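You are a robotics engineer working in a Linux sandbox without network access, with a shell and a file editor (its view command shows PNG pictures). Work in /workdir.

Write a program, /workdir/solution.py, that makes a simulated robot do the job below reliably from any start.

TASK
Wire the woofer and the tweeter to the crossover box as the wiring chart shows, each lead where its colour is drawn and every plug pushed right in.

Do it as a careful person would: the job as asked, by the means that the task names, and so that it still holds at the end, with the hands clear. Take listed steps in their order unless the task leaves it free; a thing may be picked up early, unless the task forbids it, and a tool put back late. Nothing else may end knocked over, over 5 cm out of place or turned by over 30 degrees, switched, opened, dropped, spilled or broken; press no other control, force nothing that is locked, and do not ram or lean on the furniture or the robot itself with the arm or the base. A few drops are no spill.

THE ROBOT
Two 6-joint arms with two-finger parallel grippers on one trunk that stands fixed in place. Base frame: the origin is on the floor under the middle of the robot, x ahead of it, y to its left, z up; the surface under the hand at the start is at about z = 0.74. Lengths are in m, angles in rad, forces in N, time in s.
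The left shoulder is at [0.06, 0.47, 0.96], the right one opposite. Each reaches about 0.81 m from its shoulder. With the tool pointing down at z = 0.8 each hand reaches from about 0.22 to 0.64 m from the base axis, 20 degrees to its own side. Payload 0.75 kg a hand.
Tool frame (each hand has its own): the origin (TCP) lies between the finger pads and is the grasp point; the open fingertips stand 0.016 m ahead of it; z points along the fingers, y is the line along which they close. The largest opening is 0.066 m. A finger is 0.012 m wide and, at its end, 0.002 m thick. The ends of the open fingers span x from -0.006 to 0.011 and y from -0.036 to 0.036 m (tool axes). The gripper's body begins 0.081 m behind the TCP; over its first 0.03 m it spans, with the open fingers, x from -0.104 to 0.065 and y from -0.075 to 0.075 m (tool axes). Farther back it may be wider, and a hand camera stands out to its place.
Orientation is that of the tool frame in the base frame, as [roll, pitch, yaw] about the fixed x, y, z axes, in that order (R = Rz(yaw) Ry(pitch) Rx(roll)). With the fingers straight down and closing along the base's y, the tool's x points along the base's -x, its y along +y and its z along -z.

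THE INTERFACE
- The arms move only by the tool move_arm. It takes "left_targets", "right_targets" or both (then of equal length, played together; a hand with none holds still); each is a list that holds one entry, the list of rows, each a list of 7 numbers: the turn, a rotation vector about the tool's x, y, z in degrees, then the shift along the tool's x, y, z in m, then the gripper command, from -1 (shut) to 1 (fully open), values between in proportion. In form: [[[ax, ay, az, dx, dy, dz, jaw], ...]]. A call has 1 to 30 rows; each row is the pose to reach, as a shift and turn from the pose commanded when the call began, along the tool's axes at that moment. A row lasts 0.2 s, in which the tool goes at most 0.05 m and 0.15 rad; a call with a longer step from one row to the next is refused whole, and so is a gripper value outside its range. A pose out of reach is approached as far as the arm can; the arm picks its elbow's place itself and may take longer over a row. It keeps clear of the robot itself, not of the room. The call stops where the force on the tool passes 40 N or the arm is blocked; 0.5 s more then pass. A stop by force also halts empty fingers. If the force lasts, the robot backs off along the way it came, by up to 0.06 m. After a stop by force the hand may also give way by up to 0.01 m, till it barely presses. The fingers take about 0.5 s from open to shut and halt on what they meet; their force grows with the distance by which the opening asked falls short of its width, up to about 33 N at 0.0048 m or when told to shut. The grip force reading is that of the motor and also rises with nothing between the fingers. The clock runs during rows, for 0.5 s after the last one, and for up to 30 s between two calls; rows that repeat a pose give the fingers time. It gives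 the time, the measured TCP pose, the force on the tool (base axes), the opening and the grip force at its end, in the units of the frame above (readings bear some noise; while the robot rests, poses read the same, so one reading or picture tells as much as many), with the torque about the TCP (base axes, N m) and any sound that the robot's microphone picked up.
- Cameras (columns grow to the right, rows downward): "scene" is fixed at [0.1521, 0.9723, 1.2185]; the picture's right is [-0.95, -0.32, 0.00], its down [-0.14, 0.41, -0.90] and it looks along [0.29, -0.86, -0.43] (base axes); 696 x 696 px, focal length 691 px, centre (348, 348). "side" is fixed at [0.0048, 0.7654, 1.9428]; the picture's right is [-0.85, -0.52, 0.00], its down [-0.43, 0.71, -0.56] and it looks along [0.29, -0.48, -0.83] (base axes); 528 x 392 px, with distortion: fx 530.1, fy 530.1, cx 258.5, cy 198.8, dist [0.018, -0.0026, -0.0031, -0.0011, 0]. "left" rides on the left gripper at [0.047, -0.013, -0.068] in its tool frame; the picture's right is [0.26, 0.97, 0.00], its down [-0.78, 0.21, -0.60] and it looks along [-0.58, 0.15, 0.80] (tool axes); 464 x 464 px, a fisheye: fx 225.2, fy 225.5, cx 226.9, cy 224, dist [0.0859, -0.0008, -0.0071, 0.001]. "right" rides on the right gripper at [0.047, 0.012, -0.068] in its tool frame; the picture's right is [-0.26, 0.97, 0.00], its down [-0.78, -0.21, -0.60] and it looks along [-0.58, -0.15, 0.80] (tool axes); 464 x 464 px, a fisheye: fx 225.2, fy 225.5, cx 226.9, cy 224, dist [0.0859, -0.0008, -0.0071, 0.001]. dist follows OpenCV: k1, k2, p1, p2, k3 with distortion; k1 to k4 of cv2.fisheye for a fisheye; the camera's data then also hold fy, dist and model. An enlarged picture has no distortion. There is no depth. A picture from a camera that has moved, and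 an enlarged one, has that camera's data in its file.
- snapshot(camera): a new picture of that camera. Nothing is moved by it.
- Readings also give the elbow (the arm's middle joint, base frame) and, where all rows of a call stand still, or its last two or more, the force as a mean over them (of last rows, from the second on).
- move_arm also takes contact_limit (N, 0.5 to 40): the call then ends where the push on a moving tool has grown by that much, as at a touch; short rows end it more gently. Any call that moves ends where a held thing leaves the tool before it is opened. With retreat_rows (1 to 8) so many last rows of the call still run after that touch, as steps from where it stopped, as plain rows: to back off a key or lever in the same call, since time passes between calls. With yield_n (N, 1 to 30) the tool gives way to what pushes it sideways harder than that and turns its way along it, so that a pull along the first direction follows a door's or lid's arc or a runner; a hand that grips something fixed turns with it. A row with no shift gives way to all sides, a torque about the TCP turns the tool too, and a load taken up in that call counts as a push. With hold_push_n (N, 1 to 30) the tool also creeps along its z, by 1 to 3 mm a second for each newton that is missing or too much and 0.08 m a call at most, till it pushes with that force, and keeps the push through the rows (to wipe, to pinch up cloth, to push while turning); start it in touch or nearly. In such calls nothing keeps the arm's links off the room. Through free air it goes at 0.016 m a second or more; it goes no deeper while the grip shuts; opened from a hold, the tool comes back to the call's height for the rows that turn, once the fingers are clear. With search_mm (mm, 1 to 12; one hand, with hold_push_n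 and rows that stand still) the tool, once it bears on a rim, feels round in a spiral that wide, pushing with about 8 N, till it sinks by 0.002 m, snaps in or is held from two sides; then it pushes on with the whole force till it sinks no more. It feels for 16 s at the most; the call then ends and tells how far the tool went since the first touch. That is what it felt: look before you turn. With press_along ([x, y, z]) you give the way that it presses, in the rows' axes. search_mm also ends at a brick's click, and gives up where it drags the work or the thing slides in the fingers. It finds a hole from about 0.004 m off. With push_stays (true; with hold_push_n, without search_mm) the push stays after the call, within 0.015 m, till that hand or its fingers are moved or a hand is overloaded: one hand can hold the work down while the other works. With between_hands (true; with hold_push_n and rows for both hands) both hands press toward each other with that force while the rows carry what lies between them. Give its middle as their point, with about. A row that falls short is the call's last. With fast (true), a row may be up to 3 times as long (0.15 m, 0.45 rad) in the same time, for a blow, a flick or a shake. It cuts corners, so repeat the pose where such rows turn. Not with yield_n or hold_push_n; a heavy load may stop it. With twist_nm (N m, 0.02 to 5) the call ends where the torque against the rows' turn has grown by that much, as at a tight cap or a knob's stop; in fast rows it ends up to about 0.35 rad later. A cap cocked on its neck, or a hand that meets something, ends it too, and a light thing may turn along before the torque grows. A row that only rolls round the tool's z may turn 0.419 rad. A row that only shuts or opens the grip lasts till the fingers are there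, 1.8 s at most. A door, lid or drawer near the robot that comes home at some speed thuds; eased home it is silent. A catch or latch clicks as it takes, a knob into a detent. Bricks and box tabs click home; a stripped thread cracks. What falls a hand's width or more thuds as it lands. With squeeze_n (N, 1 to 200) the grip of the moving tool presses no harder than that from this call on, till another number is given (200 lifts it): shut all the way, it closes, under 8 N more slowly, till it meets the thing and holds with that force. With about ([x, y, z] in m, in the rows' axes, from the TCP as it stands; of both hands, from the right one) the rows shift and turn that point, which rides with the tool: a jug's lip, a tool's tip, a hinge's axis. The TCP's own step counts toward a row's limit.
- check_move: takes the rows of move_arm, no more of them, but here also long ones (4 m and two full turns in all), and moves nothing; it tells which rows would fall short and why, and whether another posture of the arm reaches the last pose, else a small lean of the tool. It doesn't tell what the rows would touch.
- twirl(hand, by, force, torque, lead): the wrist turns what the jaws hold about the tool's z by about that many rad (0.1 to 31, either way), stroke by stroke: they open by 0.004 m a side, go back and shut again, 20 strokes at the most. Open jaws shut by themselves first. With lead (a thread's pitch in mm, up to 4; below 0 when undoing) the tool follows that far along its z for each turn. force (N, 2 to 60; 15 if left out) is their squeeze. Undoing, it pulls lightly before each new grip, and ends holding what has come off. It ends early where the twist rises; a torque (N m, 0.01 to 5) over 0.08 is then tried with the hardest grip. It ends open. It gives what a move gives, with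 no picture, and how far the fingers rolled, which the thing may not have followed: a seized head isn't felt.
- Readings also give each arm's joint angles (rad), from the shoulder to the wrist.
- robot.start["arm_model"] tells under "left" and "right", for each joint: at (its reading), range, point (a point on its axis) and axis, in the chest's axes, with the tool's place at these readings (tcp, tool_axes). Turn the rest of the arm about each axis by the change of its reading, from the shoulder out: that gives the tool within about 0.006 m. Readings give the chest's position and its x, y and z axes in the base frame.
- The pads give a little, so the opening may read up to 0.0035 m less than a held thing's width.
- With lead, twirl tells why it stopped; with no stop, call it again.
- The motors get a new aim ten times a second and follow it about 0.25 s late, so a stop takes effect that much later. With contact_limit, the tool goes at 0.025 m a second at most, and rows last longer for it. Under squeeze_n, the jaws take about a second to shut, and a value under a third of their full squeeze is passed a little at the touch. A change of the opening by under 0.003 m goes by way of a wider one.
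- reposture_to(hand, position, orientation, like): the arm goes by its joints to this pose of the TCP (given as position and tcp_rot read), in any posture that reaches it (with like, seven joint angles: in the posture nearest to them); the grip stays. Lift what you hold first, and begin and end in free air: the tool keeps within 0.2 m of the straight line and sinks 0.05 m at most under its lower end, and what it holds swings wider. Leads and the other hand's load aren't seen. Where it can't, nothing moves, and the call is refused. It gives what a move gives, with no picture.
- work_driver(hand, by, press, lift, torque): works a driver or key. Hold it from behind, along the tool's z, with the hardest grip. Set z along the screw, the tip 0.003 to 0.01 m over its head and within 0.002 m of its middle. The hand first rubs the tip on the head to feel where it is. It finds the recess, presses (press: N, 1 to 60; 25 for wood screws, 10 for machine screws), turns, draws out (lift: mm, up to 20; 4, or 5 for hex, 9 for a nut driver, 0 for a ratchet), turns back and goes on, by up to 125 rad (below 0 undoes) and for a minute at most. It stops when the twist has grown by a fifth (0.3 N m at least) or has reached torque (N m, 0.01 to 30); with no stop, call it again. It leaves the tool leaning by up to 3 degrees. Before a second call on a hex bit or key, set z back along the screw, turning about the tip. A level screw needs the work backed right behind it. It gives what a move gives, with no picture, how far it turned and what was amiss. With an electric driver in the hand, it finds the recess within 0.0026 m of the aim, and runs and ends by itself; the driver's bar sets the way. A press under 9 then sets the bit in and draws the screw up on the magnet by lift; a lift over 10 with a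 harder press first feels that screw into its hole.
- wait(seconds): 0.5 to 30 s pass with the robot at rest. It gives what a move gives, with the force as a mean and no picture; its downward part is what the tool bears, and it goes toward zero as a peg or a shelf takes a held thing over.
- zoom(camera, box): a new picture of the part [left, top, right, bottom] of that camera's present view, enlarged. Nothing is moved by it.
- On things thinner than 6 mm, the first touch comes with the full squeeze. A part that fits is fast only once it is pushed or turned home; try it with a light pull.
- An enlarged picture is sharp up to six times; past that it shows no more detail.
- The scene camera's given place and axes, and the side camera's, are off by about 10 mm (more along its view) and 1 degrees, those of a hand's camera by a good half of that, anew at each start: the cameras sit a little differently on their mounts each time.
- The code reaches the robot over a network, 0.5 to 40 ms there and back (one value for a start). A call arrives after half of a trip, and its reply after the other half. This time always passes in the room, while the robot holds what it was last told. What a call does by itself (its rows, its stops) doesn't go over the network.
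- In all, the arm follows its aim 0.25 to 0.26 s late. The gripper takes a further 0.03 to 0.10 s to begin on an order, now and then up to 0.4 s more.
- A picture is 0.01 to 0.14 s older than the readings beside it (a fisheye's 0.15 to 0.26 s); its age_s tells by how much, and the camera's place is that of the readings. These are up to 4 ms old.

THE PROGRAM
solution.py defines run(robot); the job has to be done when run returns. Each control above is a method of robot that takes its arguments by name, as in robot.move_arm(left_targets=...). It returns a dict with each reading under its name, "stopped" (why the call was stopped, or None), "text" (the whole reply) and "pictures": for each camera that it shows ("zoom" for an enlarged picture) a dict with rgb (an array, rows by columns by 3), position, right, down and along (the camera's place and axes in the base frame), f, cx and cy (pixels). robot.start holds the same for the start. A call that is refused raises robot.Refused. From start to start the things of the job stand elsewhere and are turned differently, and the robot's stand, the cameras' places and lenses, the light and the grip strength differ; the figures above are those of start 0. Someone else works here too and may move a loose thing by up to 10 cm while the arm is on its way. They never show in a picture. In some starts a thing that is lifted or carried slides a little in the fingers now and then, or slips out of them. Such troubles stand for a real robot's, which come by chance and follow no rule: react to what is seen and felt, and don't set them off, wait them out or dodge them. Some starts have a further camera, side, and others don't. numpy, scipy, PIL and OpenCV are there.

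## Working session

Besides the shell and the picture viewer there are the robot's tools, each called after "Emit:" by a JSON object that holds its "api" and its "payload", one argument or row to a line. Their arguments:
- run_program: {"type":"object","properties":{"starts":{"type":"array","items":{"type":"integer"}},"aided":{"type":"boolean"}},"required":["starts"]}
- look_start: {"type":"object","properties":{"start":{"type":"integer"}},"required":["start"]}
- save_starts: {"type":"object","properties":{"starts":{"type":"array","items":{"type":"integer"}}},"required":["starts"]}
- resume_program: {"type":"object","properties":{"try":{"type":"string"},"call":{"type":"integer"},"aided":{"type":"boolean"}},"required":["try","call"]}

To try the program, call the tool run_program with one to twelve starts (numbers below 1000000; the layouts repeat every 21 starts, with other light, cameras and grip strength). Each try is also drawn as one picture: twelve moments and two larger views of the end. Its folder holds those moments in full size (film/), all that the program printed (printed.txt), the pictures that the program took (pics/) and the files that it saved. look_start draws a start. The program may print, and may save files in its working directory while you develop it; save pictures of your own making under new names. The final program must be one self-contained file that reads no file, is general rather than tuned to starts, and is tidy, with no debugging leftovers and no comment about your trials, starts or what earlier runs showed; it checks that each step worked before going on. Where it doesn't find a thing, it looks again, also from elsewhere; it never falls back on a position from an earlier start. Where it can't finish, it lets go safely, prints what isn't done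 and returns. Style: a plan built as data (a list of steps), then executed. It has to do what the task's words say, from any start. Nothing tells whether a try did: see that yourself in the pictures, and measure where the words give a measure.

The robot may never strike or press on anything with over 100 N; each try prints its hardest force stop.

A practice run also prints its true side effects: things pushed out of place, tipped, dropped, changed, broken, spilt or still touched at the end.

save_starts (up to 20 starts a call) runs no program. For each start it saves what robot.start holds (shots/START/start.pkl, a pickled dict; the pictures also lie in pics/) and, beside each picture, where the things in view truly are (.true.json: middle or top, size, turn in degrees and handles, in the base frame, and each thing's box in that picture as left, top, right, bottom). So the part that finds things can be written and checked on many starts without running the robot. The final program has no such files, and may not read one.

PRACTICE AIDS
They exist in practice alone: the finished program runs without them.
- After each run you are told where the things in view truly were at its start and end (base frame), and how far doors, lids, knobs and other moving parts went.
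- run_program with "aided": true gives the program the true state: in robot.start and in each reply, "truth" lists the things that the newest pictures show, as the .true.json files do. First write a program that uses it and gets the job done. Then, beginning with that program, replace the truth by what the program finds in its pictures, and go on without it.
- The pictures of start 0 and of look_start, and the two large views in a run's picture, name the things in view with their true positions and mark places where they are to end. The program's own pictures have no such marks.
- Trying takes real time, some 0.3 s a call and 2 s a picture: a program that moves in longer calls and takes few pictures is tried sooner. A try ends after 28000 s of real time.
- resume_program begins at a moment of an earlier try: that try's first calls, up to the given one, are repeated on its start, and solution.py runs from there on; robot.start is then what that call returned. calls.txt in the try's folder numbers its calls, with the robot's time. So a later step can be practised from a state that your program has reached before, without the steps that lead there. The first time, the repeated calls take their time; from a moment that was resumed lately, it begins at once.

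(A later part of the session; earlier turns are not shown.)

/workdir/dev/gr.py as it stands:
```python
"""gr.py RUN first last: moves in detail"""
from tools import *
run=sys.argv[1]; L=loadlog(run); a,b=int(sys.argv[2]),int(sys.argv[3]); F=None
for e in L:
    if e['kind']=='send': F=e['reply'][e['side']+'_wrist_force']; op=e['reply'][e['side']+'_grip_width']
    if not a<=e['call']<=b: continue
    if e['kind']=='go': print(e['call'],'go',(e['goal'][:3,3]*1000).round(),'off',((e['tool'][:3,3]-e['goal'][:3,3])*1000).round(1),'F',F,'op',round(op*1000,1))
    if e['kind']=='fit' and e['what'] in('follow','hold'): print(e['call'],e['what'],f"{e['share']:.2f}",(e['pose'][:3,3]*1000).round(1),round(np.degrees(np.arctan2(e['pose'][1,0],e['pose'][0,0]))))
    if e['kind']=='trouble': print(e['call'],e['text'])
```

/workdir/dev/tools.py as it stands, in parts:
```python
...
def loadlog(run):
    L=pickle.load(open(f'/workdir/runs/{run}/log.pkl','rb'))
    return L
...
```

Emit:
{"api": "run_program", "payload": {
  "starts": [27,38,42,43,47,50,51,52,53,58,61,62],
  "aided": true
}}

```text
start 27: the program ran to its end; ended at 675 s after 462 calls; force stops 1, the hardest at 40 N; side effects: none; picture: runs/017_start27/film.png
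truly, at the start (base frame, m): red test lead middle [0.354, 0.295, 0.745]; red plug middle [0.432, 0.381, 0.746], turned -65.0 degrees; red plug middle [0.467, 0.309, 0.746], turned -61.0 degrees; black test lead middle [0.362, 0.241, 0.743]; black plug middle [0.477, 0.236, 0.746], turned -112.0 degrees; black plug middle [0.446, 0.162, 0.746], turned -113.0 degrees; yellow test lead middle [0.366, 0.015, 0.743]; yellow plug middle [0.475, 0.05, 0.746], turned -93.0 degrees; yellow plug middle [0.472, -0.03, 0.746], turned -93.0 degrees; blue test lead middle [0.366, -0.144, 0.743]; blue plug middle [0.468, -0.09, 0.746], turned -82.0 degrees; blue plug middle [0.478, -0.169, 0.746], turned -82.0 degrees; woofer test box middle [0.63, 0.389, 0.784], turned -91.0 degrees; crossover box middle [0.65, 0.135, 0.782], turned -90.0 degrees; tweeter test box middle [0.644, -0.13, 0.784], turned -95.0 degrees
truly, at the end (base frame, m): red test lead middle [0.46, 0.318, 0.759]; red plug middle [0.549, 0.416, 0.78], turned -90.0 degrees; red plug middle [0.565, 0.225, 0.78], turned -90.0 degrees; black test lead middle [0.459, 0.266, 0.759]; black plug middle [0.549, 0.364, 0.78], turned -90.0 degrees; black plug middle [0.565, 0.173, 0.78], turned -90.0 degrees; yellow test lead middle [0.471, -0.022, 0.762]; yellow plug middle [0.565, 0.097, 0.78], turned -90.0 degrees; yellow plug middle [0.556, -0.149, 0.78], turned -95.0 degrees; blue test lead middle [0.461, -0.043, 0.764]; blue plug middle [0.565, 0.045, 0.78], turned -90.0 degrees; blue plug middle [0.56, -0.097, 0.78], turned -95.0 degrees; thumb nut middle [0.41, -0.435, 0.747], turned -90.0 degrees; thumb nut middle [0.44, -0.51, 0.747], turned -90.0 degrees; grey coil middle [0.49, -0.425, 0.749], turned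 -65.0 degrees; thumb nut middle [0.51, -0.51, 0.747], turned -90.0 degrees
the black plug in LOW -: the left arm stopped in row 3 (left hand): the force on the tool passed its limit at 40 N (the readings are from after the stop); the commanded pose is now the measured one
All eight plugs are right in.

start 38: the program ran to its end; ended at 552 s after 393 calls; force stops 0; side effects: none; picture: runs/017_start38/film.png
truly, at the start (base frame, m): red test lead middle [0.293, 0.222, 0.743]; red plug middle [0.373, 0.304, 0.746], turned -65.0 degrees; red plug middle [0.407, 0.232, 0.746], turned -65.0 degrees; black test lead middle [0.358, 0.101, 0.743]; black plug middle [0.452, 0.166, 0.746], turned -76.0 degrees; black plug middle [0.472, 0.089, 0.746], turned -76.0 degrees; yellow test lead middle [0.317, -0.056, 0.743]; yellow plug middle [0.423, -0.011, 0.746], turned -87.0 degrees; yellow plug middle [0.427, -0.09, 0.746], turned -87.0 degrees; blue test lead middle [0.308, -0.203, 0.743]; blue plug middle [0.422, -0.212, 0.746], turned -115.0 degrees; blue plug middle [0.389, -0.285, 0.746], turned -115.0 degrees; woofer test box middle [0.593, 0.276, 0.784], turned -89.0 degrees; crossover box middle [0.6, 0.035, 0.782], turned -90.0 degrees; tweeter test box middle [0.584, -0.221, 0.784], turned -90.0 degrees
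truly, at the end (base frame, m): red test lead middle [0.409, 0.21, 0.762]; red plug middle [0.506, 0.3, 0.78], turned -88.0 degrees; red plug middle [0.514, 0.125, 0.78], turned -90.0 degrees; black test lead middle [0.411, 0.158, 0.759]; black plug middle [0.508, 0.248, 0.78], turned -88.0 degrees; black plug middle [0.514, 0.073, 0.78], turned -90.0 degrees; yellow test lead middle [0.419, -0.122, 0.765]; yellow plug middle [0.515, -0.003, 0.78], turned -90.0 degrees; yellow plug middle [0.502, -0.248, 0.78], turned -89.0 degrees; blue test lead middle [0.404, -0.135, 0.763]; blue plug middle [0.515, -0.055, 0.78], turned -89.0 degrees; blue plug middle [0.501, -0.196, 0.78], turned -89.0 degrees; thumb nut middle [0.36, -0.535, 0.747], turned -90.0 degrees; grey coil middle [0.44, -0.525, 0.749], turned -65.0 degrees; thumb nut middle [0.39, -0.61, 0.747], turned -90.0 degrees; thumb nut middle [0.46, -0.61, 0.747], turned -90.0 degrees
All eight plugs are right in.

start 42: the program ran to its end; ended at 518 s after 368 calls; force stops 0; side effects: none; picture: runs/017_start42/film.png
truly, at the start (base frame, m): red test lead middle [0.346, 0.389, 0.743]; red plug middle [0.413, 0.482, 0.746], turned -56.0 degrees; red plug middle [0.457, 0.415, 0.746], turned -56.0 degrees; black test lead middle [0.321, 0.172, 0.743]; black plug middle [0.385, 0.268, 0.746], turned -54.0 degrees; black plug middle [0.432, 0.203, 0.746], turned -54.0 degrees; yellow test lead middle [0.337, 0.053, 0.743]; yellow plug middle [0.441, 0.101, 0.746], turned -85.0 degrees; yellow plug middle [0.447, 0.022, 0.746], turned -85.0 degrees; blue test lead middle [0.26, -0.128, 0.742]; blue plug middle [0.357, -0.067, 0.746], turned -78.0 degrees; blue plug middle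 [0.374, -0.145, 0.746], turned -78.0 degrees; crossover box middle [0.573, 0.135, 0.782], turned -90.0 degrees; tweeter test box middle [0.597, -0.122, 0.784], turned -89.0 degrees; woofer test box middle [0.595, 0.369, 0.784], turned -86.0 degrees
truly, at the end (base frame, m): red test lead middle [0.396, 0.309, 0.759]; red plug middle [0.508, 0.389, 0.78], turned -86.0 degrees; red plug middle [0.487, 0.226, 0.78], turned -90.0 degrees; black test lead middle [0.398, 0.258, 0.759]; black plug middle [0.511, 0.337, 0.78], turned -86.0 degrees; black plug middle [0.487, 0.174, 0.78], turned -90.0 degrees; yellow test lead middle [0.413, -0.029, 0.758]; yellow plug middle [0.487, 0.097, 0.78], turned -90.0 degrees; yellow plug middle [0.511, -0.148, 0.78], turned -90.0 degrees; blue test lead middle [0.396, -0.03, 0.759]; blue plug middle [0.487, 0.045, 0.78], turned -90.0 degrees; blue plug middle [0.51, -0.096, 0.78], turned -89.0 degrees; thumb nut middle [0.36, -0.435, 0.747], turned -90.0 degrees; thumb nut middle [0.39, -0.51, 0.747], turned -90.0 degrees; grey coil middle [0.44, -0.425, 0.749], turned -65.0 degrees; thumb nut middle [0.46, -0.51, 0.747], turned -90.0 degrees
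All eight plugs are right in.

start 43: the program ran to its end; ended at 572 s after 400 calls; force stops 0; side effects: none; picture: runs/017_start43/film.png
truly, at the start (base frame, m): red test lead middle [0.306, 0.187, 0.743]; red plug middle [0.399, 0.24, 0.746], turned -81.0 degrees; red plug middle [0.427, 0.166, 0.746], turned -85.0 degrees; black test lead middle [0.311, 0.172, 0.744]; black plug middle [0.423, 0.202, 0.746], turned -98.0 degrees; black plug middle [0.413, 0.121, 0.746], turned -95.0 degrees; yellow test lead middle [0.301, -0.121, 0.743]; yellow plug middle [0.391, -0.049, 0.746], turned -72.0 degrees; yellow plug middle [0.416, -0.125, 0.746], turned -72.0 degrees; blue test lead middle [0.283, -0.309, 0.743]; blue plug middle [0.364, -0.227, 0.746], turned -65.0 degrees; blue plug middle [0.397, -0.3, 0.746], turned -65.0 degrees; tweeter test box middle [0.532, -0.274, 0.784], turned -94.0 degrees; crossover box middle [0.546, -0.009, 0.782], turned -89.0 degrees; woofer test box middle [0.548, 0.227, 0.784], turned -92.0 degrees
truly, at the end (base frame, m): red test lead middle [0.379, 0.127, 0.781]; red plug middle [0.463, 0.255, 0.78], turned -91.0 degrees; red plug middle [0.458, 0.079, 0.78], turned -89.0 degrees; black test lead middle [0.36, 0.114, 0.787]; black plug middle [0.462, 0.204, 0.78], turned -91.0 degrees; black plug middle [0.459, 0.027, 0.78], turned -89.0 degrees; yellow test lead middle [0.364, -0.166, 0.761]; yellow plug middle [0.461, -0.049, 0.78], turned -89.0 degrees; yellow plug middle [0.444, -0.293, 0.78], turned -94.0 degrees; blue test lead middle [0.353, -0.164, 0.757]; blue plug middle [0.462, -0.101, 0.78], turned -89.0 degrees; blue plug middle [0.448, -0.241, 0.78], turned -94.0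 degrees; thumb nut middle [0.31, -0.585, 0.747], turned -90.0 degrees; grey coil middle [0.39, -0.575, 0.749], turned -65.0 degrees; new diaphragm middle [0.335, 0.605, 0.748], turned -98.0 degrees; cream coil middle [0.485, -0.555, 0.753], turned -105.0 degrees
All eight plugs are right in.

start 47: the program ran to its end; ended at 633 s after 440 calls; force stops 1, the hardest at 40 N; side effects: none; picture: runs/017_start47/film.png
truly, at the start (base frame, m): red test lead middle [0.257, 0.287, 0.743]; red plug middle [0.372, 0.287, 0.746], turned -111.0 degrees; red plug middle [0.344, 0.212, 0.746], turned -111.0 degrees; black test lead middle [0.244, 0.102, 0.743]; black plug middle [0.357, 0.125, 0.746], turned -99.0 degrees; black plug middle [0.344, 0.046, 0.746], turned -99.0 degrees; yellow test lead middle [0.273, -0.093, 0.743]; yellow plug middle [0.376, -0.043, 0.746], turned -85.0 degrees; yellow plug middle [0.384, -0.122, 0.746], turned -85.0 degrees; blue test lead middle [0.316, -0.339, 0.743]; blue plug middle [0.384, -0.247, 0.746], turned -57.0 degrees; blue plug middle [0.428, -0.314, 0.746], turned -57.0 degrees; tweeter test box middle [0.55, -0.265, 0.784], turned -90.0 degrees; crossover box middle [0.534, -0.026, 0.782], turned -97.0 degrees; woofer test box middle [0.537, 0.224, 0.784], turned -96.0 degrees; cream coil middle [0.485, -0.555, 0.753], turned -105.0 degrees
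truly, at the end (base frame, m): red test lead middle [0.359, 0.171, 0.761]; red plug middle [0.454, 0.259, 0.78], turned -96.0 degrees; red plug middle [0.461, 0.073, 0.78], turned -97.0 degrees; black test lead middle [0.354, 0.121, 0.759]; black plug middle [0.449, 0.207, 0.78], turned -96.0 degrees; black plug middle [0.455, 0.022, 0.78], turned -97.0 degrees; yellow test lead middle [0.366, -0.172, 0.763]; yellow plug middle [0.447, -0.054, 0.78], turned -96.0 degrees; yellow plug middle [0.464, -0.291, 0.78], turned -90.0 degrees; blue test lead middle [0.35, -0.173, 0.759]; blue plug middle [0.441, -0.106, 0.78], turned -96.0 degrees; blue plug middle [0.464, -0.239, 0.78], turned -90.0 degrees; thumb nut middle [0.31, -0.585, 0.747], turned -90.0 degrees; grey coil middle [0.39, -0.575, 0.749], turned -65.0 degrees; new diaphragm middle [0.335, 0.605, 0.748], turned -98.0 degrees; cream coil middle [0.485, -0.555, 0.753], turned -105.0 degrees
the red plug in LOW +: the left arm stopped in row 1 (left hand): the force on the tool passed its limit at 40 N (the readings are from after the stop); the commanded pose is now the measured one
All eight plugs are right in.

start 50: the program ran to its end; ended at 546 s after 385 calls; force stops 0; side effects: none; picture: runs/017_start50/film.png
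truly, at the start (base frame, m): red test lead middle [0.257, 0.428, 0.742]; red plug middle [0.37, 0.407, 0.746], turned -121.0 degrees; red plug middle [0.328, 0.338, 0.746], turned -121.0 degrees; black test lead middle [0.279, 0.213, 0.743]; black plug middle [0.393, 0.232, 0.746], turned -101.0 degrees; black plug middle [0.378, 0.153, 0.746], turned -101.0 degrees; yellow test lead middle [0.315, 0.014, 0.743]; yellow plug middle [0.42, 0.06, 0.746], turned -87.0 degrees; yellow plug middle [0.425, -0.02, 0.746], turned -87.0 degrees; blue test lead middle [0.254, -0.055, 0.743]; blue plug middle [0.367, -0.081, 0.746], turned -121.0 degrees; blue plug middle [0.322, -0.147, 0.746], turned -125.0 degrees; tweeter test box middle [0.585, -0.105, 0.784], turned -88.0 degrees; crossover box middle [0.582, 0.134, 0.782], turned -94.0 degrees; woofer test box middle [0.575, 0.39, 0.784], turned -89.0 degrees
truly, at the end (base frame, m): red test lead middle [0.397, 0.323, 0.762]; red plug middle [0.489, 0.416, 0.78], turned -89.0 degrees; red plug middle [0.505, 0.231, 0.78], turned -95.0 degrees; black test lead middle [0.396, 0.272, 0.759]; black plug middle [0.489, 0.363, 0.78], turned -89.0 degrees; black plug middle [0.501, 0.179, 0.78], turned -95.0 degrees; yellow test lead middle [0.41, -0.013, 0.758]; yellow plug middle [0.494, 0.103, 0.78], turned -95.0 degrees; yellow plug middle [0.504, -0.13, 0.78], turned -89.0 degrees; blue test lead middle [0.393, -0.014, 0.759]; blue plug middle [0.489, 0.051, 0.78], turned -95.0 degrees; blue plug middle [0.503, -0.079, 0.78], turned -89.0 degrees; thumb nut middle [0.36, -0.435, 0.747], turned -90.0 degrees; thumb nut middle [0.39, -0.51, 0.747], turned -90.0 degrees; grey coil middle [0.44, -0.425, 0.749],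 turned -65.0 degrees; thumb nut middle [0.46, -0.51, 0.747], turned -90.0 degrees
All eight plugs are right in.

start 51: the program ran to its end; ended at 666 s after 444 calls; force stops 0; side effects: none; picture: runs/017_start51/film.png
truly, at the start (base frame, m): red test lead middle [0.342, 0.136, 0.743]; red plug middle [0.445, 0.187, 0.746], turned -84.0 degrees; red plug middle [0.453, 0.107, 0.746], turned -84.0 degrees; black test lead middle [0.357, -0.044, 0.743]; black plug middle [0.446, 0.028, 0.746], turned -71.0 degrees; black plug middle [0.472, -0.048, 0.746], turned -71.0 degrees; yellow test lead middle [0.347, -0.166, 0.743]; yellow plug middle [0.439, -0.097, 0.746], turned -73.0 degrees; yellow plug middle [0.462, -0.173, 0.746], turned -73.0 degrees; blue test lead middle [0.406, -0.317, 0.743]; blue plug middle [0.518, -0.342, 0.746], turned -123.0 degrees; blue plug middle [0.475, -0.409, 0.746], turned -123.0 degrees; woofer test box middle [0.643, 0.193, 0.784], turned -92.0 degrees; crossover box middle [0.65, -0.065, 0.782], turned -90.0 degrees
truly, at the end (base frame, m): red test lead middle [0.464, 0.123, 0.759]; red plug middle [0.557, 0.221, 0.78], turned -91.0 degrees; red plug middle [0.565, 0.026, 0.78], turned -91.0 degrees; black test lead middle [0.464, 0.074, 0.759]; black plug middle [0.556, 0.169, 0.78], turned -91.0 degrees; black plug middle [0.565, -0.026, 0.78], turned -90.0 degrees; yellow test lead middle [0.473, -0.206, 0.757]; yellow plug middle [0.564, -0.102, 0.78], turned -90.0 degrees; yellow plug middle [0.564, -0.323, 0.78], turned -90.0 degrees; blue test lead middle [0.46, -0.212, 0.76]; blue plug middle [0.564, -0.154, 0.78], turned -90.0 degrees; blue plug middle [0.564, -0.271,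 0.78], turned -90.0 degrees; new diaphragm middle [0.435, 0.555, 0.748], turned -98.0 degrees; thumb nut middle [0.41, -0.635, 0.747], turned -90.0 degrees; grey coil middle [0.49, -0.625, 0.749], turned -65.0 degrees; reject tray middle [0.575, 0.535, 0.752], turned -90.0 degrees
All eight plugs are right in.

start 52: the program ran to its end; ended at 626 s after 441 calls; force stops 0; side effects: none; picture: runs/017_start52/film.png
truly, at the start (base frame, m): red test lead middle [0.24, 0.198, 0.741]; red plug middle [0.35, 0.233, 0.746], turned -93.0 degrees; red plug middle [0.346, 0.153, 0.746], turned -93.0 degrees; black test lead middle [0.303, 0.105, 0.743]; black plug middle [0.424, 0.113, 0.746], turned -116.0 degrees; black plug middle [0.389, 0.041, 0.746], turned -116.0 degrees; yellow test lead middle [0.313, -0.079, 0.743]; yellow plug middle [0.422, -0.042, 0.746], turned -91.0 degrees; yellow plug middle [0.42, -0.122, 0.746], turned -91.0 degrees; blue test lead middle [0.36, -0.209, 0.743]; blue plug middle [0.469, -0.171, 0.746], turned -91.0 degrees; blue plug middle [0.467, -0.251, 0.746], turned -91.0 degrees; woofer test box middle [0.572, 0.217, 0.784], turned -89.0 degrees; crossover box middle [0.592, -0.027, 0.782], turned -90.0 degrees; tweeter test box middle [0.59, -0.289, 0.784], turned -91.0 degrees
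truly, at the end (base frame, m): red test lead middle [0.399, 0.147, 0.761]; red plug middle [0.486, 0.242, 0.78], turned -89.0 degrees; red plug middle [0.512, 0.063, 0.78], turned -90.0 degrees; black test lead middle [0.401, 0.085, 0.76]; black plug middle [0.486, 0.19, 0.78], turned -89.0 degrees; black plug middle [0.512, 0.011, 0.78], turned -90.0 degrees; yellow test lead middle [0.416, -0.187, 0.774]; yellow plug middle [0.512, -0.065, 0.78], turned -89.0 degrees; yellow plug middle [0.505, -0.312, 0.78], turned -92.0 degrees; blue test lead middle [0.41, -0.189, 0.759]; blue plug middle [0.511, -0.117, 0.78], turned -90.0 degrees; blue plug middle [0.507, -0.26, 0.78], turned -92.0 degrees; thumb nut middle [0.36, -0.585, 0.747], turned -90.0 degrees; grey coil middle [0.44, -0.575, 0.749], turned -65.0 degrees; new diaphragm middle [0.385, 0.605, 0.748], turned -98.0 degrees; thumb nut middle [0.39, -0.66, 0.747], turned -90.0 degrees
All eight plugs are right in.

start 53: the program ran to its end; ended at 565 s after 389 calls; force stops 0; side effects: none; picture: runs/017_start53/film.png
truly, at the start (base frame, m): red test lead middle [0.383, 0.411, 0.743]; red plug middle [0.497, 0.399, 0.746], turned -116.0 degrees; red plug middle [0.462, 0.328, 0.746], turned -116.0 degrees; black test lead middle [0.309, 0.139, 0.743]; black plug middle [0.42, 0.108, 0.746], turned -126.0 degrees; black plug middle [0.373, 0.044, 0.746], turned -126.0 degrees; yellow test lead middle [0.332, -0.132, 0.743]; yellow plug middle [0.425, -0.064, 0.746], turned -74.0 degrees; yellow plug middle [0.446, -0.142, 0.746], turned -74.0 degrees; blue test lead middle [0.27, -0.262, 0.743]; blue plug middle [0.344, -0.173, 0.746], turned -60.0 degrees; blue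 plug middle [0.383, -0.244, 0.746], turned -61.0 degrees; woofer test box middle [0.585, 0.262, 0.784], turned -89.0 degrees; crossover box middle [0.591, 0.022, 0.782], turned -91.0 degrees; tweeter test box middle [0.589, -0.229, 0.784], turned -89.0 degrees
truly, at the end (base frame, m): red test lead middle [0.402, 0.198, 0.761]; red plug middle [0.498, 0.286, 0.78], turned -89.0 degrees; red plug middle [0.507, 0.114, 0.78], turned -91.0 degrees; black test lead middle [0.402, 0.148, 0.759]; black plug middle [0.499, 0.234, 0.78], turned -89.0 degrees; black plug middle [0.506, 0.062, 0.78], turned -91.0 degrees; yellow test lead middle [0.417, -0.135, 0.758]; yellow plug middle [0.505, -0.014, 0.78], turned -91.0 degrees; yellow plug middle [0.503, -0.256, 0.78], turned -89.0 degrees; blue test lead middle [0.4, -0.134, 0.76]; blue plug middle [0.504, -0.066, 0.78], turned -91.0 degrees; blue plug middle [0.502, -0.204, 0.78], turned -89.0 degrees; thumb nut middle [0.36, -0.535, 0.747], turned -90.0 degrees; grey coil middle [0.44, -0.525, 0.749], turned -65.0 degrees; thumb nut middle [0.39, -0.61, 0.747], turned -90.0 degrees; thumb nut middle [0.46, -0.61, 0.747], turned -90.0 degrees
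All eight plugs are right in.

start 58: the program ran to its end; ended at 670 s after 458 calls; force stops 0; side effects: none; picture: runs/017_start58/film.png
truly, at the start (base frame, m): red test lead middle [0.309, 0.138, 0.743]; red plug middle [0.391, 0.218, 0.746], turned -66.0 degrees; red plug middle [0.423, 0.145, 0.746], turned -66.0 degrees; black test lead middle [0.314, -0.042, 0.743]; black plug middle [0.381, 0.051, 0.746], turned -56.0 degrees; black plug middle [0.426, -0.015, 0.746], turned -56.0 degrees; yellow test lead middle [0.349, -0.208, 0.743]; yellow plug middle [0.452, -0.155, 0.746], turned -83.0 degrees; yellow plug middle [0.461, -0.234, 0.746], turned -83.0 degrees; blue test lead middle [0.324, -0.404, 0.743]; blue plug middle [0.418, -0.338, 0.746], turned -75.0 degrees; blue plug middle [0.438, -0.415, 0.746], turned -75.0 degrees; tweeter test box middle [0.584, -0.315, 0.784], turned -89.0 degrees; crossover box middle [0.585, -0.069, 0.782], turned -94.0 degrees; woofer test box middle [0.576, 0.177, 0.784], turned -92.0 degrees
truly, at the end (base frame, m): red test lead middle [0.401, 0.101, 0.761]; red plug middle [0.491, 0.204, 0.78], turned -91.0 degrees; red plug middle [0.509, 0.024, 0.78], turned -94.0 degrees; black test lead middle [0.399, 0.064, 0.76]; black plug middle [0.49, 0.152, 0.78], turned -91.0 degrees; black plug middle [0.506, -0.028, 0.78], turned -94.0 degrees; yellow test lead middle [0.41, -0.222, 0.763]; yellow plug middle [0.5, -0.104, 0.78], turned -94.0 degrees; yellow plug middle [0.499, -0.343, 0.78], turned -89.0 degrees; blue test lead middle [0.393, -0.222, 0.759]; blue plug middle [0.496, -0.156, 0.78], turned -94.0 degrees; blue plug middle [0.497, -0.291, 0.78], turned -89.0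 degrees; new diaphragm middle [0.385, 0.555, 0.748], turned -98.0 degrees; thumb nut middle [0.36, -0.635, 0.747], turned -90.0 degrees; grey coil middle [0.44, -0.625, 0.749], turned -65.0 degrees; reject tray middle [0.525, 0.535, 0.752], turned -90.0 degrees
All eight plugs are right in.

start 61: the program ran to its end; ended at 680 s after 477 calls; force stops 0; side effects: none; picture: runs/017_start61/film.png
truly, at the start (base frame, m): red test lead middle [0.284, 0.233, 0.743]; red plug middle [0.38, 0.296, 0.746], turned -77.0 degrees; red plug middle [0.397, 0.218, 0.746], turned -77.0 degrees; black test lead middle [0.337, 0.061, 0.743]; black plug middle [0.412, 0.148, 0.746], turned -61.0 degrees; black plug middle [0.45, 0.077, 0.746], turned -61.0 degrees; yellow test lead middle [0.323, -0.089, 0.743]; yellow plug middle [0.427, -0.041, 0.746], turned -86.0 degrees; yellow plug middle [0.433, -0.121, 0.746], turned -86.0 degrees; blue test lead middle [0.309, -0.231, 0.743]; blue plug middle [0.421, -0.257, 0.746], turned -124.0 degrees; blue plug middle [0.377, -0.324, 0.746], turned -124.0 degrees; tweeter test box middle [0.584, -0.265, 0.784], turned -103.0 degrees; crossover box middle [0.576, -0.013, 0.782], turned -89.0 degrees; woofer test box middle [0.588, 0.222, 0.784], turned -88.0 degrees
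truly, at the end (base frame, m): red test lead middle [0.394, 0.158, 0.76]; red plug middle [0.501, 0.244, 0.78], turned -87.0 degrees; red plug middle [0.49, 0.075, 0.78], turned -88.0 degrees; black test lead middle [0.397, 0.107, 0.759]; black plug middle [0.503, 0.192, 0.78], turned -87.0 degrees; black plug middle [0.492, 0.023, 0.78], turned -88.0 degrees; yellow test lead middle [0.399, -0.156, 0.761]; yellow plug middle [0.495, -0.053, 0.78], turned -88.0 degrees; yellow plug middle [0.494, -0.271, 0.78], turned -103.0 degrees; blue test lead middle [0.398, -0.156, 0.759]; blue plug middle [0.498, -0.105, 0.78], turned -88.0 degrees; blue plug middle [0.506, -0.221, 0.78], turned -103.0 degrees; thumb nut middle [0.36, -0.585, 0.747], turned -90.0 degrees; new diaphragm middle [0.385, 0.605, 0.748], turned -98.0 degrees; grey coil middle [0.44, -0.575, 0.749], turned -65.0 degrees; thumb nut middle [0.39, -0.66, 0.747], turned -90.0 degrees
All eight plugs are right in.

start 62: the program ran to its end; ended at 560 s after 390 calls; force stops 0; side effects: none; picture: runs/017_start62/film.png
truly, at the start (base frame, m): red test lead middle [0.282, 0.198, 0.743]; red plug middle [0.37, 0.272, 0.746], turned -70.0 degrees; red plug middle [0.397, 0.197, 0.746], turned -70.0 degrees; black test lead middle [0.255, 0.024, 0.744]; black plug middle [0.355, 0.081, 0.746], turned -77.0 degrees; black plug middle [0.368, 0.004, 0.746], turned -84.0 degrees; yellow test lead middle [0.251, -0.078, 0.743]; yellow plug middle [0.364, -0.074, 0.746], turned -111.0 degrees; yellow plug middle [0.34, -0.154, 0.746], turned -110.0 degrees; blue test lead middle [0.28, -0.221, 0.743]; blue plug middle [0.392, -0.195, 0.746], turned -97.0 degrees; blue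 plug middle [0.381, -0.275, 0.746], turned -97.0 degrees; woofer test box middle [0.541, 0.237, 0.784], turned -88.0 degrees; crossover box middle [0.537, -0.022, 0.782], turned -88.0 degrees; tweeter test box middle [0.528, -0.281, 0.784], turned -94.0 degrees
truly, at the end (base frame, m): red test lead middle [0.355, 0.163, 0.759]; red plug middle [0.454, 0.261, 0.78], turned -88.0 degrees; red plug middle [0.449, 0.065, 0.78], turned -88.0 degrees; black test lead middle [0.356, 0.118, 0.762]; black plug middle [0.456, 0.209, 0.78], turned -88.0 degrees; black plug middle [0.45, 0.013, 0.78], turned -88.0 degrees; yellow test lead middle [0.354, -0.177, 0.767]; yellow plug middle [0.453, -0.064, 0.78], turned -87.0 degrees; yellow plug middle [0.44, -0.301, 0.78], turned -95.0 degrees; blue test lead middle [0.348, -0.177, 0.761]; blue plug middle [0.455, -0.115, 0.78], turned -87.0 degrees; blue plug middle [0.444, -0.25, 0.78], turned -94.0 degrees; thumb nut middle [0.31, -0.585, 0.747], turned -90.0 degrees; grey coil middle [0.39, -0.575, 0.749], turned -65.0 degrees; new diaphragm middle [0.335, 0.605, 0.748], turned -98.0 degrees; cream coil middle [0.485, -0.555, 0.753], turned -105.0 degrees
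All eight plugs are right in.
```

View /workdir/runs/017_start47/film.png

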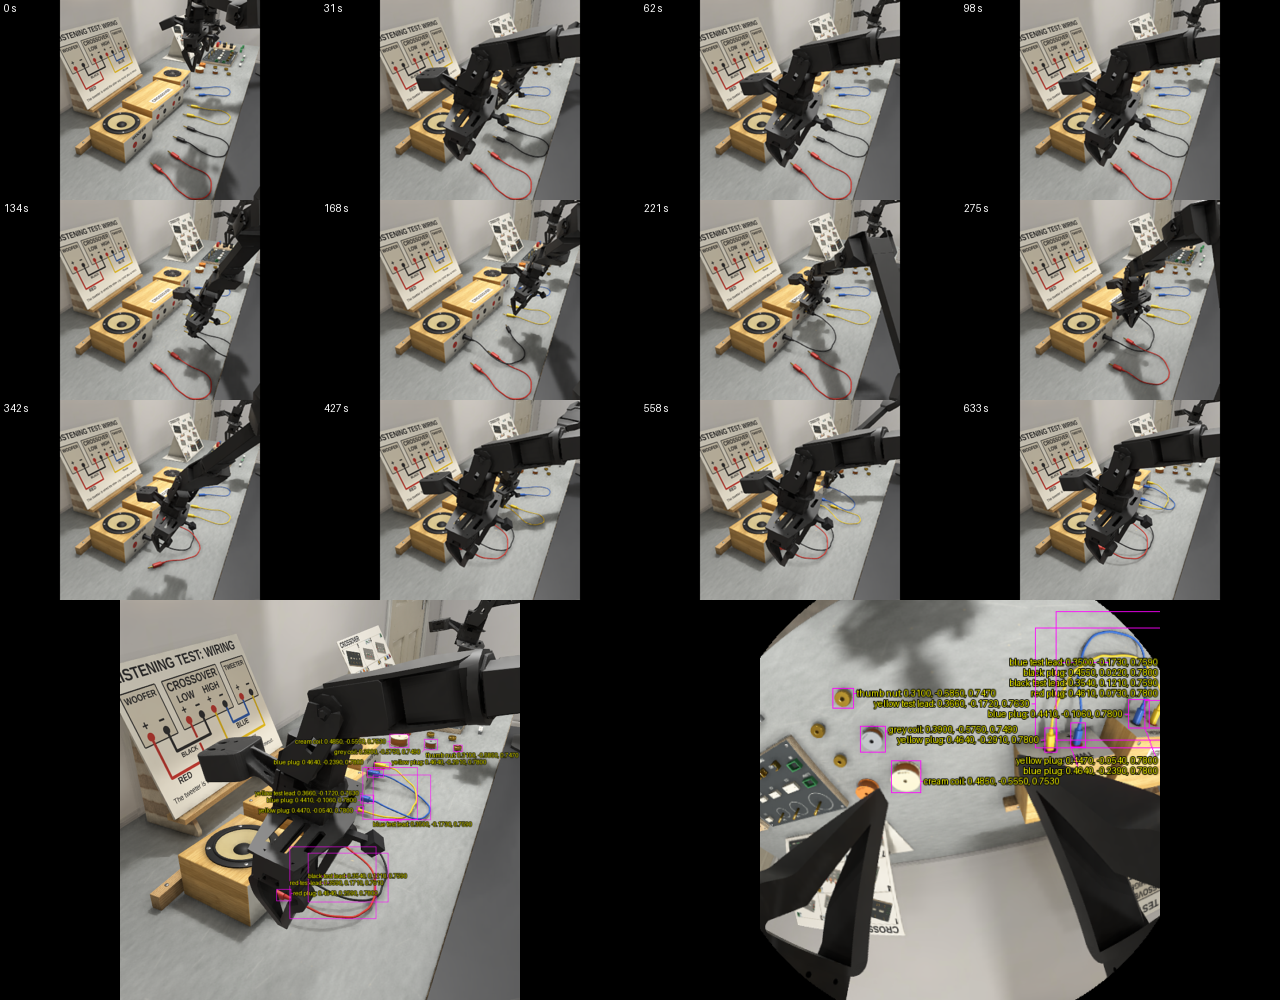

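```bash
cd /workdir/dev; python3 tl.py 017_start27 | grep -B8 -A12 STOP; echo ------; python3 tl.py 017_start47 | grep -B8 -A12 STOP
```

```text
    148 gap 1  0.92 [-0.2  0.1  0.   3.8 -0.1  0.3]
148 t=229 the red plug in LOW +
    150 hold left cost 0.11 lean -0 pitch 16 skew 0 op 25 at [473. 316.] -24
    166-182 run->[-2.2 -0.1  0.9] push n=13 end [18.2  0.2 -0.7] F [-16.   3.   5.] minFx -16 owed 12.1
    187 gap 2  0.95 [-0.   0.   0.  -0.   0.1  0.2]
187 t=278 the black plug in LOW -
    191 hold left cost 0.09 lean -0 pitch 16 skew 0 op 25 at [435. 214.] -57
    207-228 run->[-1.5 -0.1  0.8] push n=18 end [22.2 -0.5 -2.5] F [-25.   5.   5.] minFx -25 owed 21.3
    229 STOP stopped in row 3 (left hand): the force on the tool passed its limit at 40 N (the readings are from 
    230 TROUBLE the black plug in LOW -: the left arm stopped in row 3 (left hand): the force on the tool passed its limit at 40 N (the readings are from after the st
233 t=342 the black plug in LOW -
    235 gap 3  0.93 [-3.2  0.   0.   1.   0.   0.6]
    238-249 run->[15.5 -0.3  0.6] push n=8 end [23.7 -0.4 -2.8] F [-16.   6.   4.] minFx -16 owed 11.2
    254 gap 3  0.92 [-0.   0.2  0.   2.4 -0.   0.4]
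254 t=367 the yellow plug in HIGH +
    256 hold left cost 0.27 lean -10 pitch 21 skew 0 op 25 at [475.  50.] -3
    272-294 run->[-1.5 -0.1  0.9] push n=19 end [24.  -0.2 -2.1] F [-19.   3.   3.] minFx -19 owed 22.0
    299 gap 4  0.98 [ 0.   0.1  0.  -7.5  0.2  0.1]
299 t=422 the blue plug in HIGH -
    302 hold right cost 0.00 lean 0 pitch 3 skew 0 op 25 at [469. -91.] 8
    311 lay [421. -97. 788.] -> [471. -67.]
------
    91 gap 1  0.90 [-0.1  0.1  0.   4.  -0.2  0.7]
91 t=164 the black plug in LOW -
    93 hold left cost 0.15 lean -10 pitch 16 skew 0 op 25 at [350.  53.] -52
    109-115 run->[ 0.  -0.6  2.7] push n=3 end [ 1.6 -1.  -2.1] F [ 2. -5.  2.] minFx -9 owed 5.9
    122-138 run->[-1.5  0.1  2. ] push n=13 end [18.8 -0.3  0.4] F [-13.   5.   4.] minFx -13 owed 12.3
    143 gap 3  0.79 [-0.2  0.3  0.  -3.4 -0.   0.4]
143 t=236 the red plug in LOW +
    145 hold left cost 0.15 lean -0 pitch 16 skew 0 op 25 at [344. 212.] -21
    153 STOP stopped in row 1 (left hand): the force on the tool passed its limit at 40 N (the readings are from 
    153 TROUBLE the red plug in LOW +: the left arm stopped in row 1 (left hand): the force on the tool passed its limit at 40 N (the readings are from after the stop
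    154 lay [348. 212. 747.] -> [387. 152.]
160 t=264 the red plug in LOW +
    164 hold left cost 0.00 lean 0 pitch 3 skew 0 op 25 at [387. 153.] -22
    173 lay [346. 168. 795.] -> [387. 138.]
    179 hold left cost 0.09 lean -0 pitch 16 skew 0 op 25 at [387. 136.] -22
    195-211 run->[-2.6 -0.2  0.4] push n=13 end [18.5 -0.2  0.3] F [-14.   5.   6.] minFx -14 owed 11.4
    216 gap 2  0.98 [-0.1  0.   0.  -0.2  0.2  0.2]
216 t=339 the red plug in woofer +
    218 hold left cost 0.09 lean -0 pitch 16 skew 0 op 25 at [381. 272.] 52
    234-255 run->[-3.  -0.8  0.2] push n=18 end [19.8 -0.4 -1.8] F [-28.  -1.  10.] minFx -28 owed 22.2
    260 gap 0  1.00 [-0.2 -0.1  0.  -4.2  0.2  0.2]
```

```bash
cd /workdir/dev; python3 tl.py 017_start27 191 254 full; python3 gr.py 017_start47 144 160; python3 - <<'EOF'
from tools import *
for run,a,b in (('017_start47',150,156),('017_start27',226,233)):
    for e in loadlog(run):
        if e['kind']=='send' and a<=e['call']<=b: 
            r=e['reply']; s=e['side']; print(e['call'],e['n'],(e['command'][:3,3]*1000).round(1),np.array(r[s+'_position'])*1000,r[s+'_wrist_force'],r[s+'_grip_width'],r[s+'_finger_force'],r.get('heard'))
EOF
python3 show.py 017_start27 200:236 4 400; cp ../tmp/m.jpg ../tmp/m1.jpg;  python3 show.py 017_start47 144:162 4 400
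```

```text
    191 plugs [('black', np.float64(0.93), array([435., 214.]), -57)]
    191 hold left cost 0.09 lean -0 pitch 16 skew 0 op 25 at [435. 214.] -57
    195 follow  black 0.88 [ 1.5  1.  -1.5  4.9  0.4 -0. ]
    198 follow  black 0.87 [ 1.6  0.2 -0.7 10.9 -0.2 -0.3]
    201 hold  black 0.99 [-3.8  0.2  3.3 -1.5  0.3 -0. ]
    204 pair 3  0.96 [ 0.5  0.1 -0.1  0.   0.1 -0. ]
    206 hold  black 0.90 [-0.6 -0.   0.4  0.3 -1.7  0.2]
      207 run [-14.2   0.5   0.2] [-6.   4.1  0.6] 0
      208 run [-9.6 -0.1 -0.2] [-6.1  4.3  0.7] 0
      209 run [-5.5  1.2 -0.6] [-5.9  3.9  1.1] 0
      210 run [-1.5 -0.1  0.8] [-6.3  3.9  0.8] 0
      211 push [0.7 0.4 0.1] [-0.8  0.3  0.1] 0.3
      212 push [ 3.1  0.5 -0.6] [-1.2  0.4 -0.7] 0.4
      213 push [ 4.   0.4 -0.7] [-2.4  1.2 -0.1] 2.0
      214 push [ 7.5  0.2 -0.5] [-0.9 -0.7  0.6] 1.0
      215 push [ 9.2  0.2 -0.5] [-4.6  2.3  1. ] 1.8
      216 push [10.5  0.1 -0.6] [-6.6  2.4  2.2] 3.1
      217 push [10.8  0.1 -0.7] [-9.7  3.1  3. ] 5.2
      218 push [11.4 -0.2 -1.6] [ 4.  -6.5  2.2] 7.2
      219 push [11.9 -0.3 -1.9] [-12.    3.8   4.9] 9.2
      220 push [12.1 -0.6 -2. ] [-13.8   3.4   5.3] 11.4
      221 push [13.6 -0.3 -2.5] [-15.2   4.3   4.5] 12.4
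      222 push [14.9 -0.1 -2.6] [-15.2   4.1   3.9] 13.6
      223 push [16.8 -0.2 -2.9] [-15.4   3.3   3.4] 14.2
      224 push [19.  -0.4 -2.7] [-15.5   3.2   2.6] 14.5
      225 push [21.  -0.1 -2.7] [-16.4   2.6   2.9] 15.0
      226 push [22.   0.2 -2.5] [-19.1   3.4   3.2] 16.5
      227 push [22.1 -0.  -2.5] [-20.3   1.8   6.2] 18.9
      228 push [22.2 -0.5 -2.5] [-25.2   4.5   5. ] 21.3
    229 STOP stopped in row 3 (left hand): the force on the tool passed its limit at 40 N (the readings are from 
    230 TROUBLE the black plug in LOW -: the left arm stopped in row 3 (left hand): the force on the tool passed its limit at 40 N (the readings are from after the st
233 t=342 the black plug in LOW -
    235 pair 3  0.97 [ 0.6  0.1 -0.2  0.   0.1  0.1]
    235 gap 3  0.93 [-3.2  0.   0.   1.   0.   0.6]
      238 run [ 8.2 -0.3 -0.5] [-6.2  3.9  0.8] 0
      239 run [10.4  0.2 -0.1] [-6.6  3.6  1.2] 0
      240 run [15.5 -0.3  0.6] [-6.8  4.5  1. ] 0
      242 push [15.  -0.5  0.2] [-6.4  2.8  2.3] 2.4
      243 push [15.1 -0.4 -0.3] [-0.6 -2.6  4.4] 4.8
      244 push [16.1 -0.7 -1.5] [-13.4   6.5   5.4] 6.3
      245 push [16.3 -0.7 -1.7] [-0.  -4.   3.6] 8.6
      246 push [18.1 -0.7 -2. ] [-13.5   5.4   5.4] 9.3
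      247 push [20.5 -0.6 -2.8] [-14.4   6.5   4.8] 9.4
      248 push [22.  -0.7 -2.7] [-13.8   5.4   3.1] 10.4
      249 push [23.7 -0.4 -2.8] [-15.9   6.    4.1] 11.2
    254 pair 3  1.00 [ 0.2 -0.3 -0.2  0.  -0.   0.1]
    254 gap 3  0.92 [-0.   0.2  0.   2.4 -0.   0.4]
254 t=367 the yellow plug in HIGH +
t 675.2
144 go [325. 221. 861.] off [-3.3  0.3  0.5] F [0.9, -1.0, 1.6] op 66.1
146 go [324. 220. 828.] off [ 3.2 -1.5  1.2] F [1.2, -0.2, 1.8] op 1.8
147 go [337. 215. 777.] off [-0.2  0.5  1. ] F [-2.3, 2.6, 2.2] op 1.8
149 follow 0.98 [345.5 211.5 747. ] -21
150 go [340. 214. 772.] off [-0.8 -1.   1.6] F [-2.9, 1.7, 1.6] op 24.5
151 go [344. 212. 758.] off [-0.6  0.4  0.6] F [-7.9, 5.3, 10.0] op 24.7
152 follow 0.96 [345.4 211.4 747.6] -20
153 the red plug in LOW +: the left arm stopped in row 1 (left hand): the force on the tool passed its limit at 40 N (the readings are from after the stop); the commanded pose is now the measured one
155 go [385. 153. 788.] off [-1.   7.4 -9.8] F [0.1, 0.2, 2.2] op 11.5
156 go [385. 153. 760.] off [ 1.2 -1.   2.9] F [-1.8, 3.2, 2.3] op 11.5
158 go [373. 155. 813.] off [ 0.2 -3.9  4. ] F [3.0, -3.8, -2.1] op 25.4
160 go [365. 152. 865.] off [ 1.   0.2 -1.7] F [-0.1, 0.6, -3.2] op 25.4
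150 1 [339.3 225.2 765.1] [338.  223.2 770.8] [-2.9, 1.7, 1.6] 0.0245 0.0 None
151 5 [344.  225.  749.5] [342.1 223.2 755.9] [-7.9, 5.3, 10.0] 0.0247 0.3 None
153 3 [344.  225.  749.5] [344.5 223.2 755.9] [-0.6, -2.2, 1.0] 0.011 33.7 None
154 3 [344.5 223.2 755.9] [344.2 224.  755.8] [1.0, -0.3, 0.0] 0.0115 33.2 None
155 10 [381.7 169.  774.3] [382.8 171.6 775.5] [0.1, 0.2, 2.2] 0.0115 32.8 None
156 3 [386.5 157.4 758.9] [385.1 163.2 759.9] [-1.8, 3.2, 2.3] 0.0115 33.5 None
226 3 [580.1 186.1 790.1] [566.1 177.  786.7] [-26.3, 7.7, 3.8] 0.0112 20.1 None
227 3 [582.3 187.3 790.5] [566.2 176.8 786.7] [-27.2, 6.1, 7.0] 0.0112 19.9 None
228 3 [584.3 187.9 791.2] [566.3 176.3 786.8] [-31.4, 8.9, 5.3] 0.0112 19.9 None
229 3 [586.6 189.7 791.8] [566.1 176.4 787. ] [-7.4, 5.7, 8.1] 0.0112 20.2 None
230 2 [567.7 176.3 791.7] [565.9 176.4 787. ] [-2.1, 0.5, 5.6] 0.0112 20.2 None
231 3 [567.7 176.3 791.7] [565.9 176.4 787. ] [-2.4, 0.2, 5.5] 0.0112 20.1 None
232 3 [567.7 176.3 791.7] [565.7 175.8 787. ] [2.9, -1.8, 0.4] 0.0254 0.1 None
233 6 [561.  172.4 882. ] [559.1 175.5 863.6] [-2.1, 1.3, -3.2] 0.0254 0.1 None
4 pictures
4 pictures
```

View /workdir/tmp/m1.jpg

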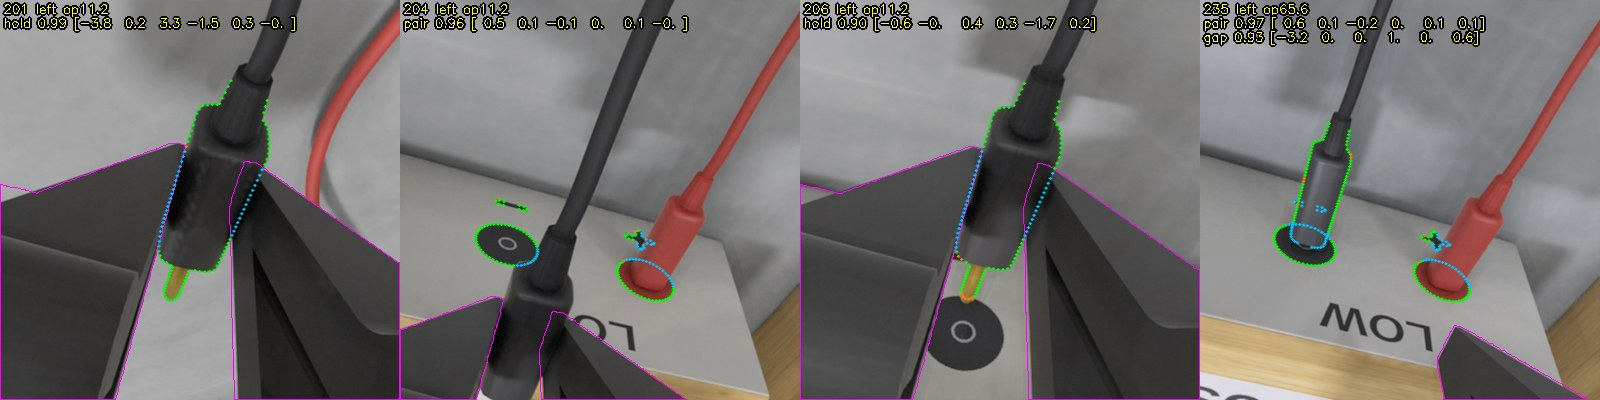

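View /workdir/tmp/m.jpg

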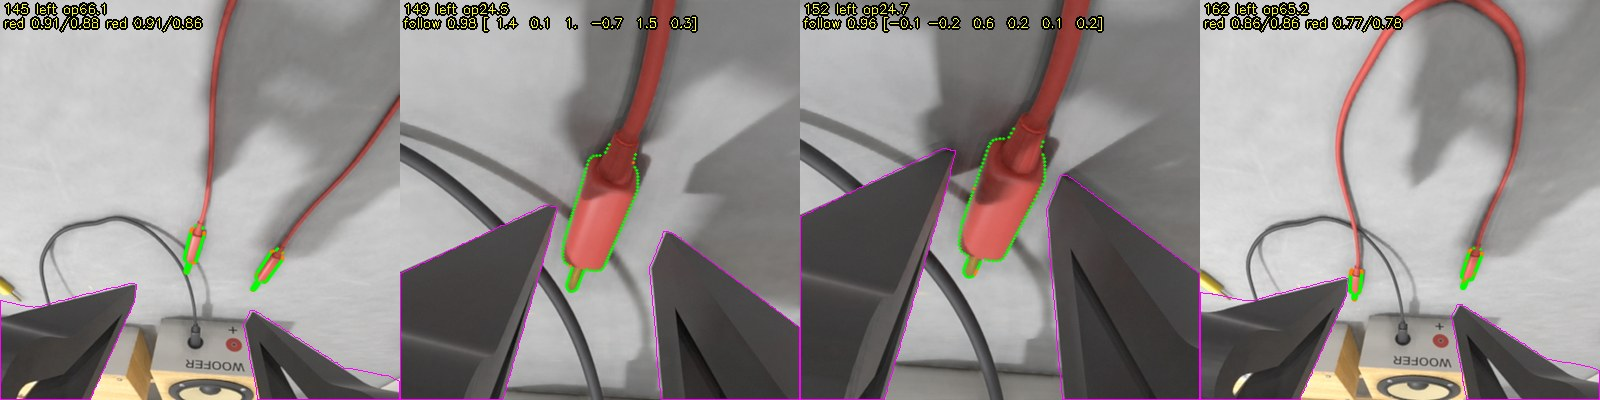

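```bash
cd /workdir/dev; cat > t24.py <<'EOF'
from tools import *
Z=[];P=[]
for run in sorted(glob.glob('/workdir/runs/01[67]_*')):
    name=os.path.basename(run); L=loadlog(name); prev=None; seq=[]; pushes=[]
    for e in L:
        if e['kind']=='send':
            s=e['side']; r=e['reply']
            if prev is not None and prev['side']==s and prev['reply'][s+'_grip_width']>0.015 and 0.008<r[s+'_grip_width']<0.0145 and r[s+'_position'][2]<0.77:
                Z.append((prev['reply'][s+'_wrist_force'][2],r[s+'_wrist_force'][2],bool(r['stopped'])))
            prev=e
        if e['kind']=='step' and e['what']=='push':
            r=prev['reply']; F=np.array(r.get(prev['side']+'_mean force',r[prev['side']+'_wrist_force']))
            seq.append((e['tip'][0]*1000,e['force'][0],np.linalg.norm(F),'snap' in (r.get('heard') or ''),r[prev['side']+'_finger_force']))
        elif e['kind']=='fit' and e['what']=='gap' and seq:
            S=np.array(seq); k=np.flatnonzero(S[:,3]); k=k[0] if len(k) else len(S)
            P.append((name,len(S),k<len(S),S[:k,1].min() if k else 0,S[:k,2].max() if k else 0,S[:,2].max(),S[-1,0],-e['change'][0]*1000,S[-1,4])); seq=[]
        elif e['kind']=='step' and e['what']=='run': seq=[]
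Z=np.array(Z); print(len(Z),'before',np.percentile(Z[:,0],[0,10,50,75,90,95,100]),'after',np.percentile(Z[:,1],[0,10,50,75,90,95,100]),Z[Z[:,2]>0])
A=np.array([p[1:] for p in P],float); s=A[:,1]>0
print('snapped',s.sum(),'of',len(A))
for j,n in ((2,'load before snap'),(3,'raw before snap'),(4,'raw max'),(5,'tip end'),(6,'gap')): print(n,np.percentile(A[s,j],[0,5,50,90,95,99,100]))
for p in P:
    if not p[2]: print(p[0],np.round(p[1:],1))
EOF
python3 t24.py
```

```text
206 before [-2.8   1.3   2.3   3.6   6.05  8.1  12.  ] after [-0.5   1.    1.9   3.58  6.6   7.85 13.8 ] [[10.  1.  1.]]
snapped 190 of 211
load before snap [-25.09 -21.96 -15.08  -9.97  -9.05  -7.04  -6.61]
raw before snap [13.89 15.46 22.29 29.67 30.46 34.77 35.6 ]
raw max [17.8  19.55 24.48 30.22 31.55 34.77 35.6 ]
tip end [16.66 17.39 18.45 25.26 26.4  28.92 31.32]
gap [-0.56 -0.09  0.12  0.31  0.44  2.43 14.11]
016_start27 [ 20.    0.  -16.8  25.3  25.3  26.3   9.   19.9]
016_start34 [ 26.    0.  -22.   31.   31.   25.3   5.4  32.3]
016_start35 [ 21.    0.  -26.7  36.3  36.3  18.2   3.2  24.1]
016_start35 [ 15.    0.  -26.8  37.2  37.2  21.7   0.1  23.9]
016_start38 [ 15.    0.  -23.1  36.2  36.2  25.6   0.3  25.9]
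016_start38 [ 20.    0.  -11.   16.3  16.3  29.9  -0.   25.8]
016_start38 [ 21.    0.  -25.8  37.   37.   18.5   0.7  26.3]
016_start38 [ 19.    0.  -27.5  36.7  36.7  24.2   2.8  26. ]
016_start38 [ 14.    0.  -26.1  36.6  36.6  20.8   3.   25.6]
016_start38 [ 18.    0.  -26.4  35.9  35.9  22.6   2.9  25.8]
016_start38 [ 19.    0.  -27.6  36.2  36.2  26.5   2.9  26. ]
016_start38 [ 17.    0.  -25.6  36.   36.   25.6   2.9  25.9]
016_start38 [ 19.    0.  -27.6  37.   37.   26.    2.8  26.4]
016_start38 [ 14.    0.  -26.2  36.   36.   22.    2.9  26. ]
016_start38 [ 20.    0.  -25.4  35.   35.   26.3   2.8  26.2]
017_start27 [  9.    0.  -17.5  23.7  23.7  27.    0.2  19.6]
017_start27 [ 18.    0.  -25.2  33.   33.   22.2   3.2  19.9]
017_start51 [ 27.    0.  -25.3  33.6  33.6  25.3   5.2  33. ]
017_start52 [ 18.    0.  -18.1  30.   30.   24.4   2.9  19.2]
017_start58 [ 10.    0.  -16.4  27.8  27.8  25.5   0.2  23.3]
017_start61 [ 12.    0.  -14.2  26.   26.   14.2   4.7  26. ]
```

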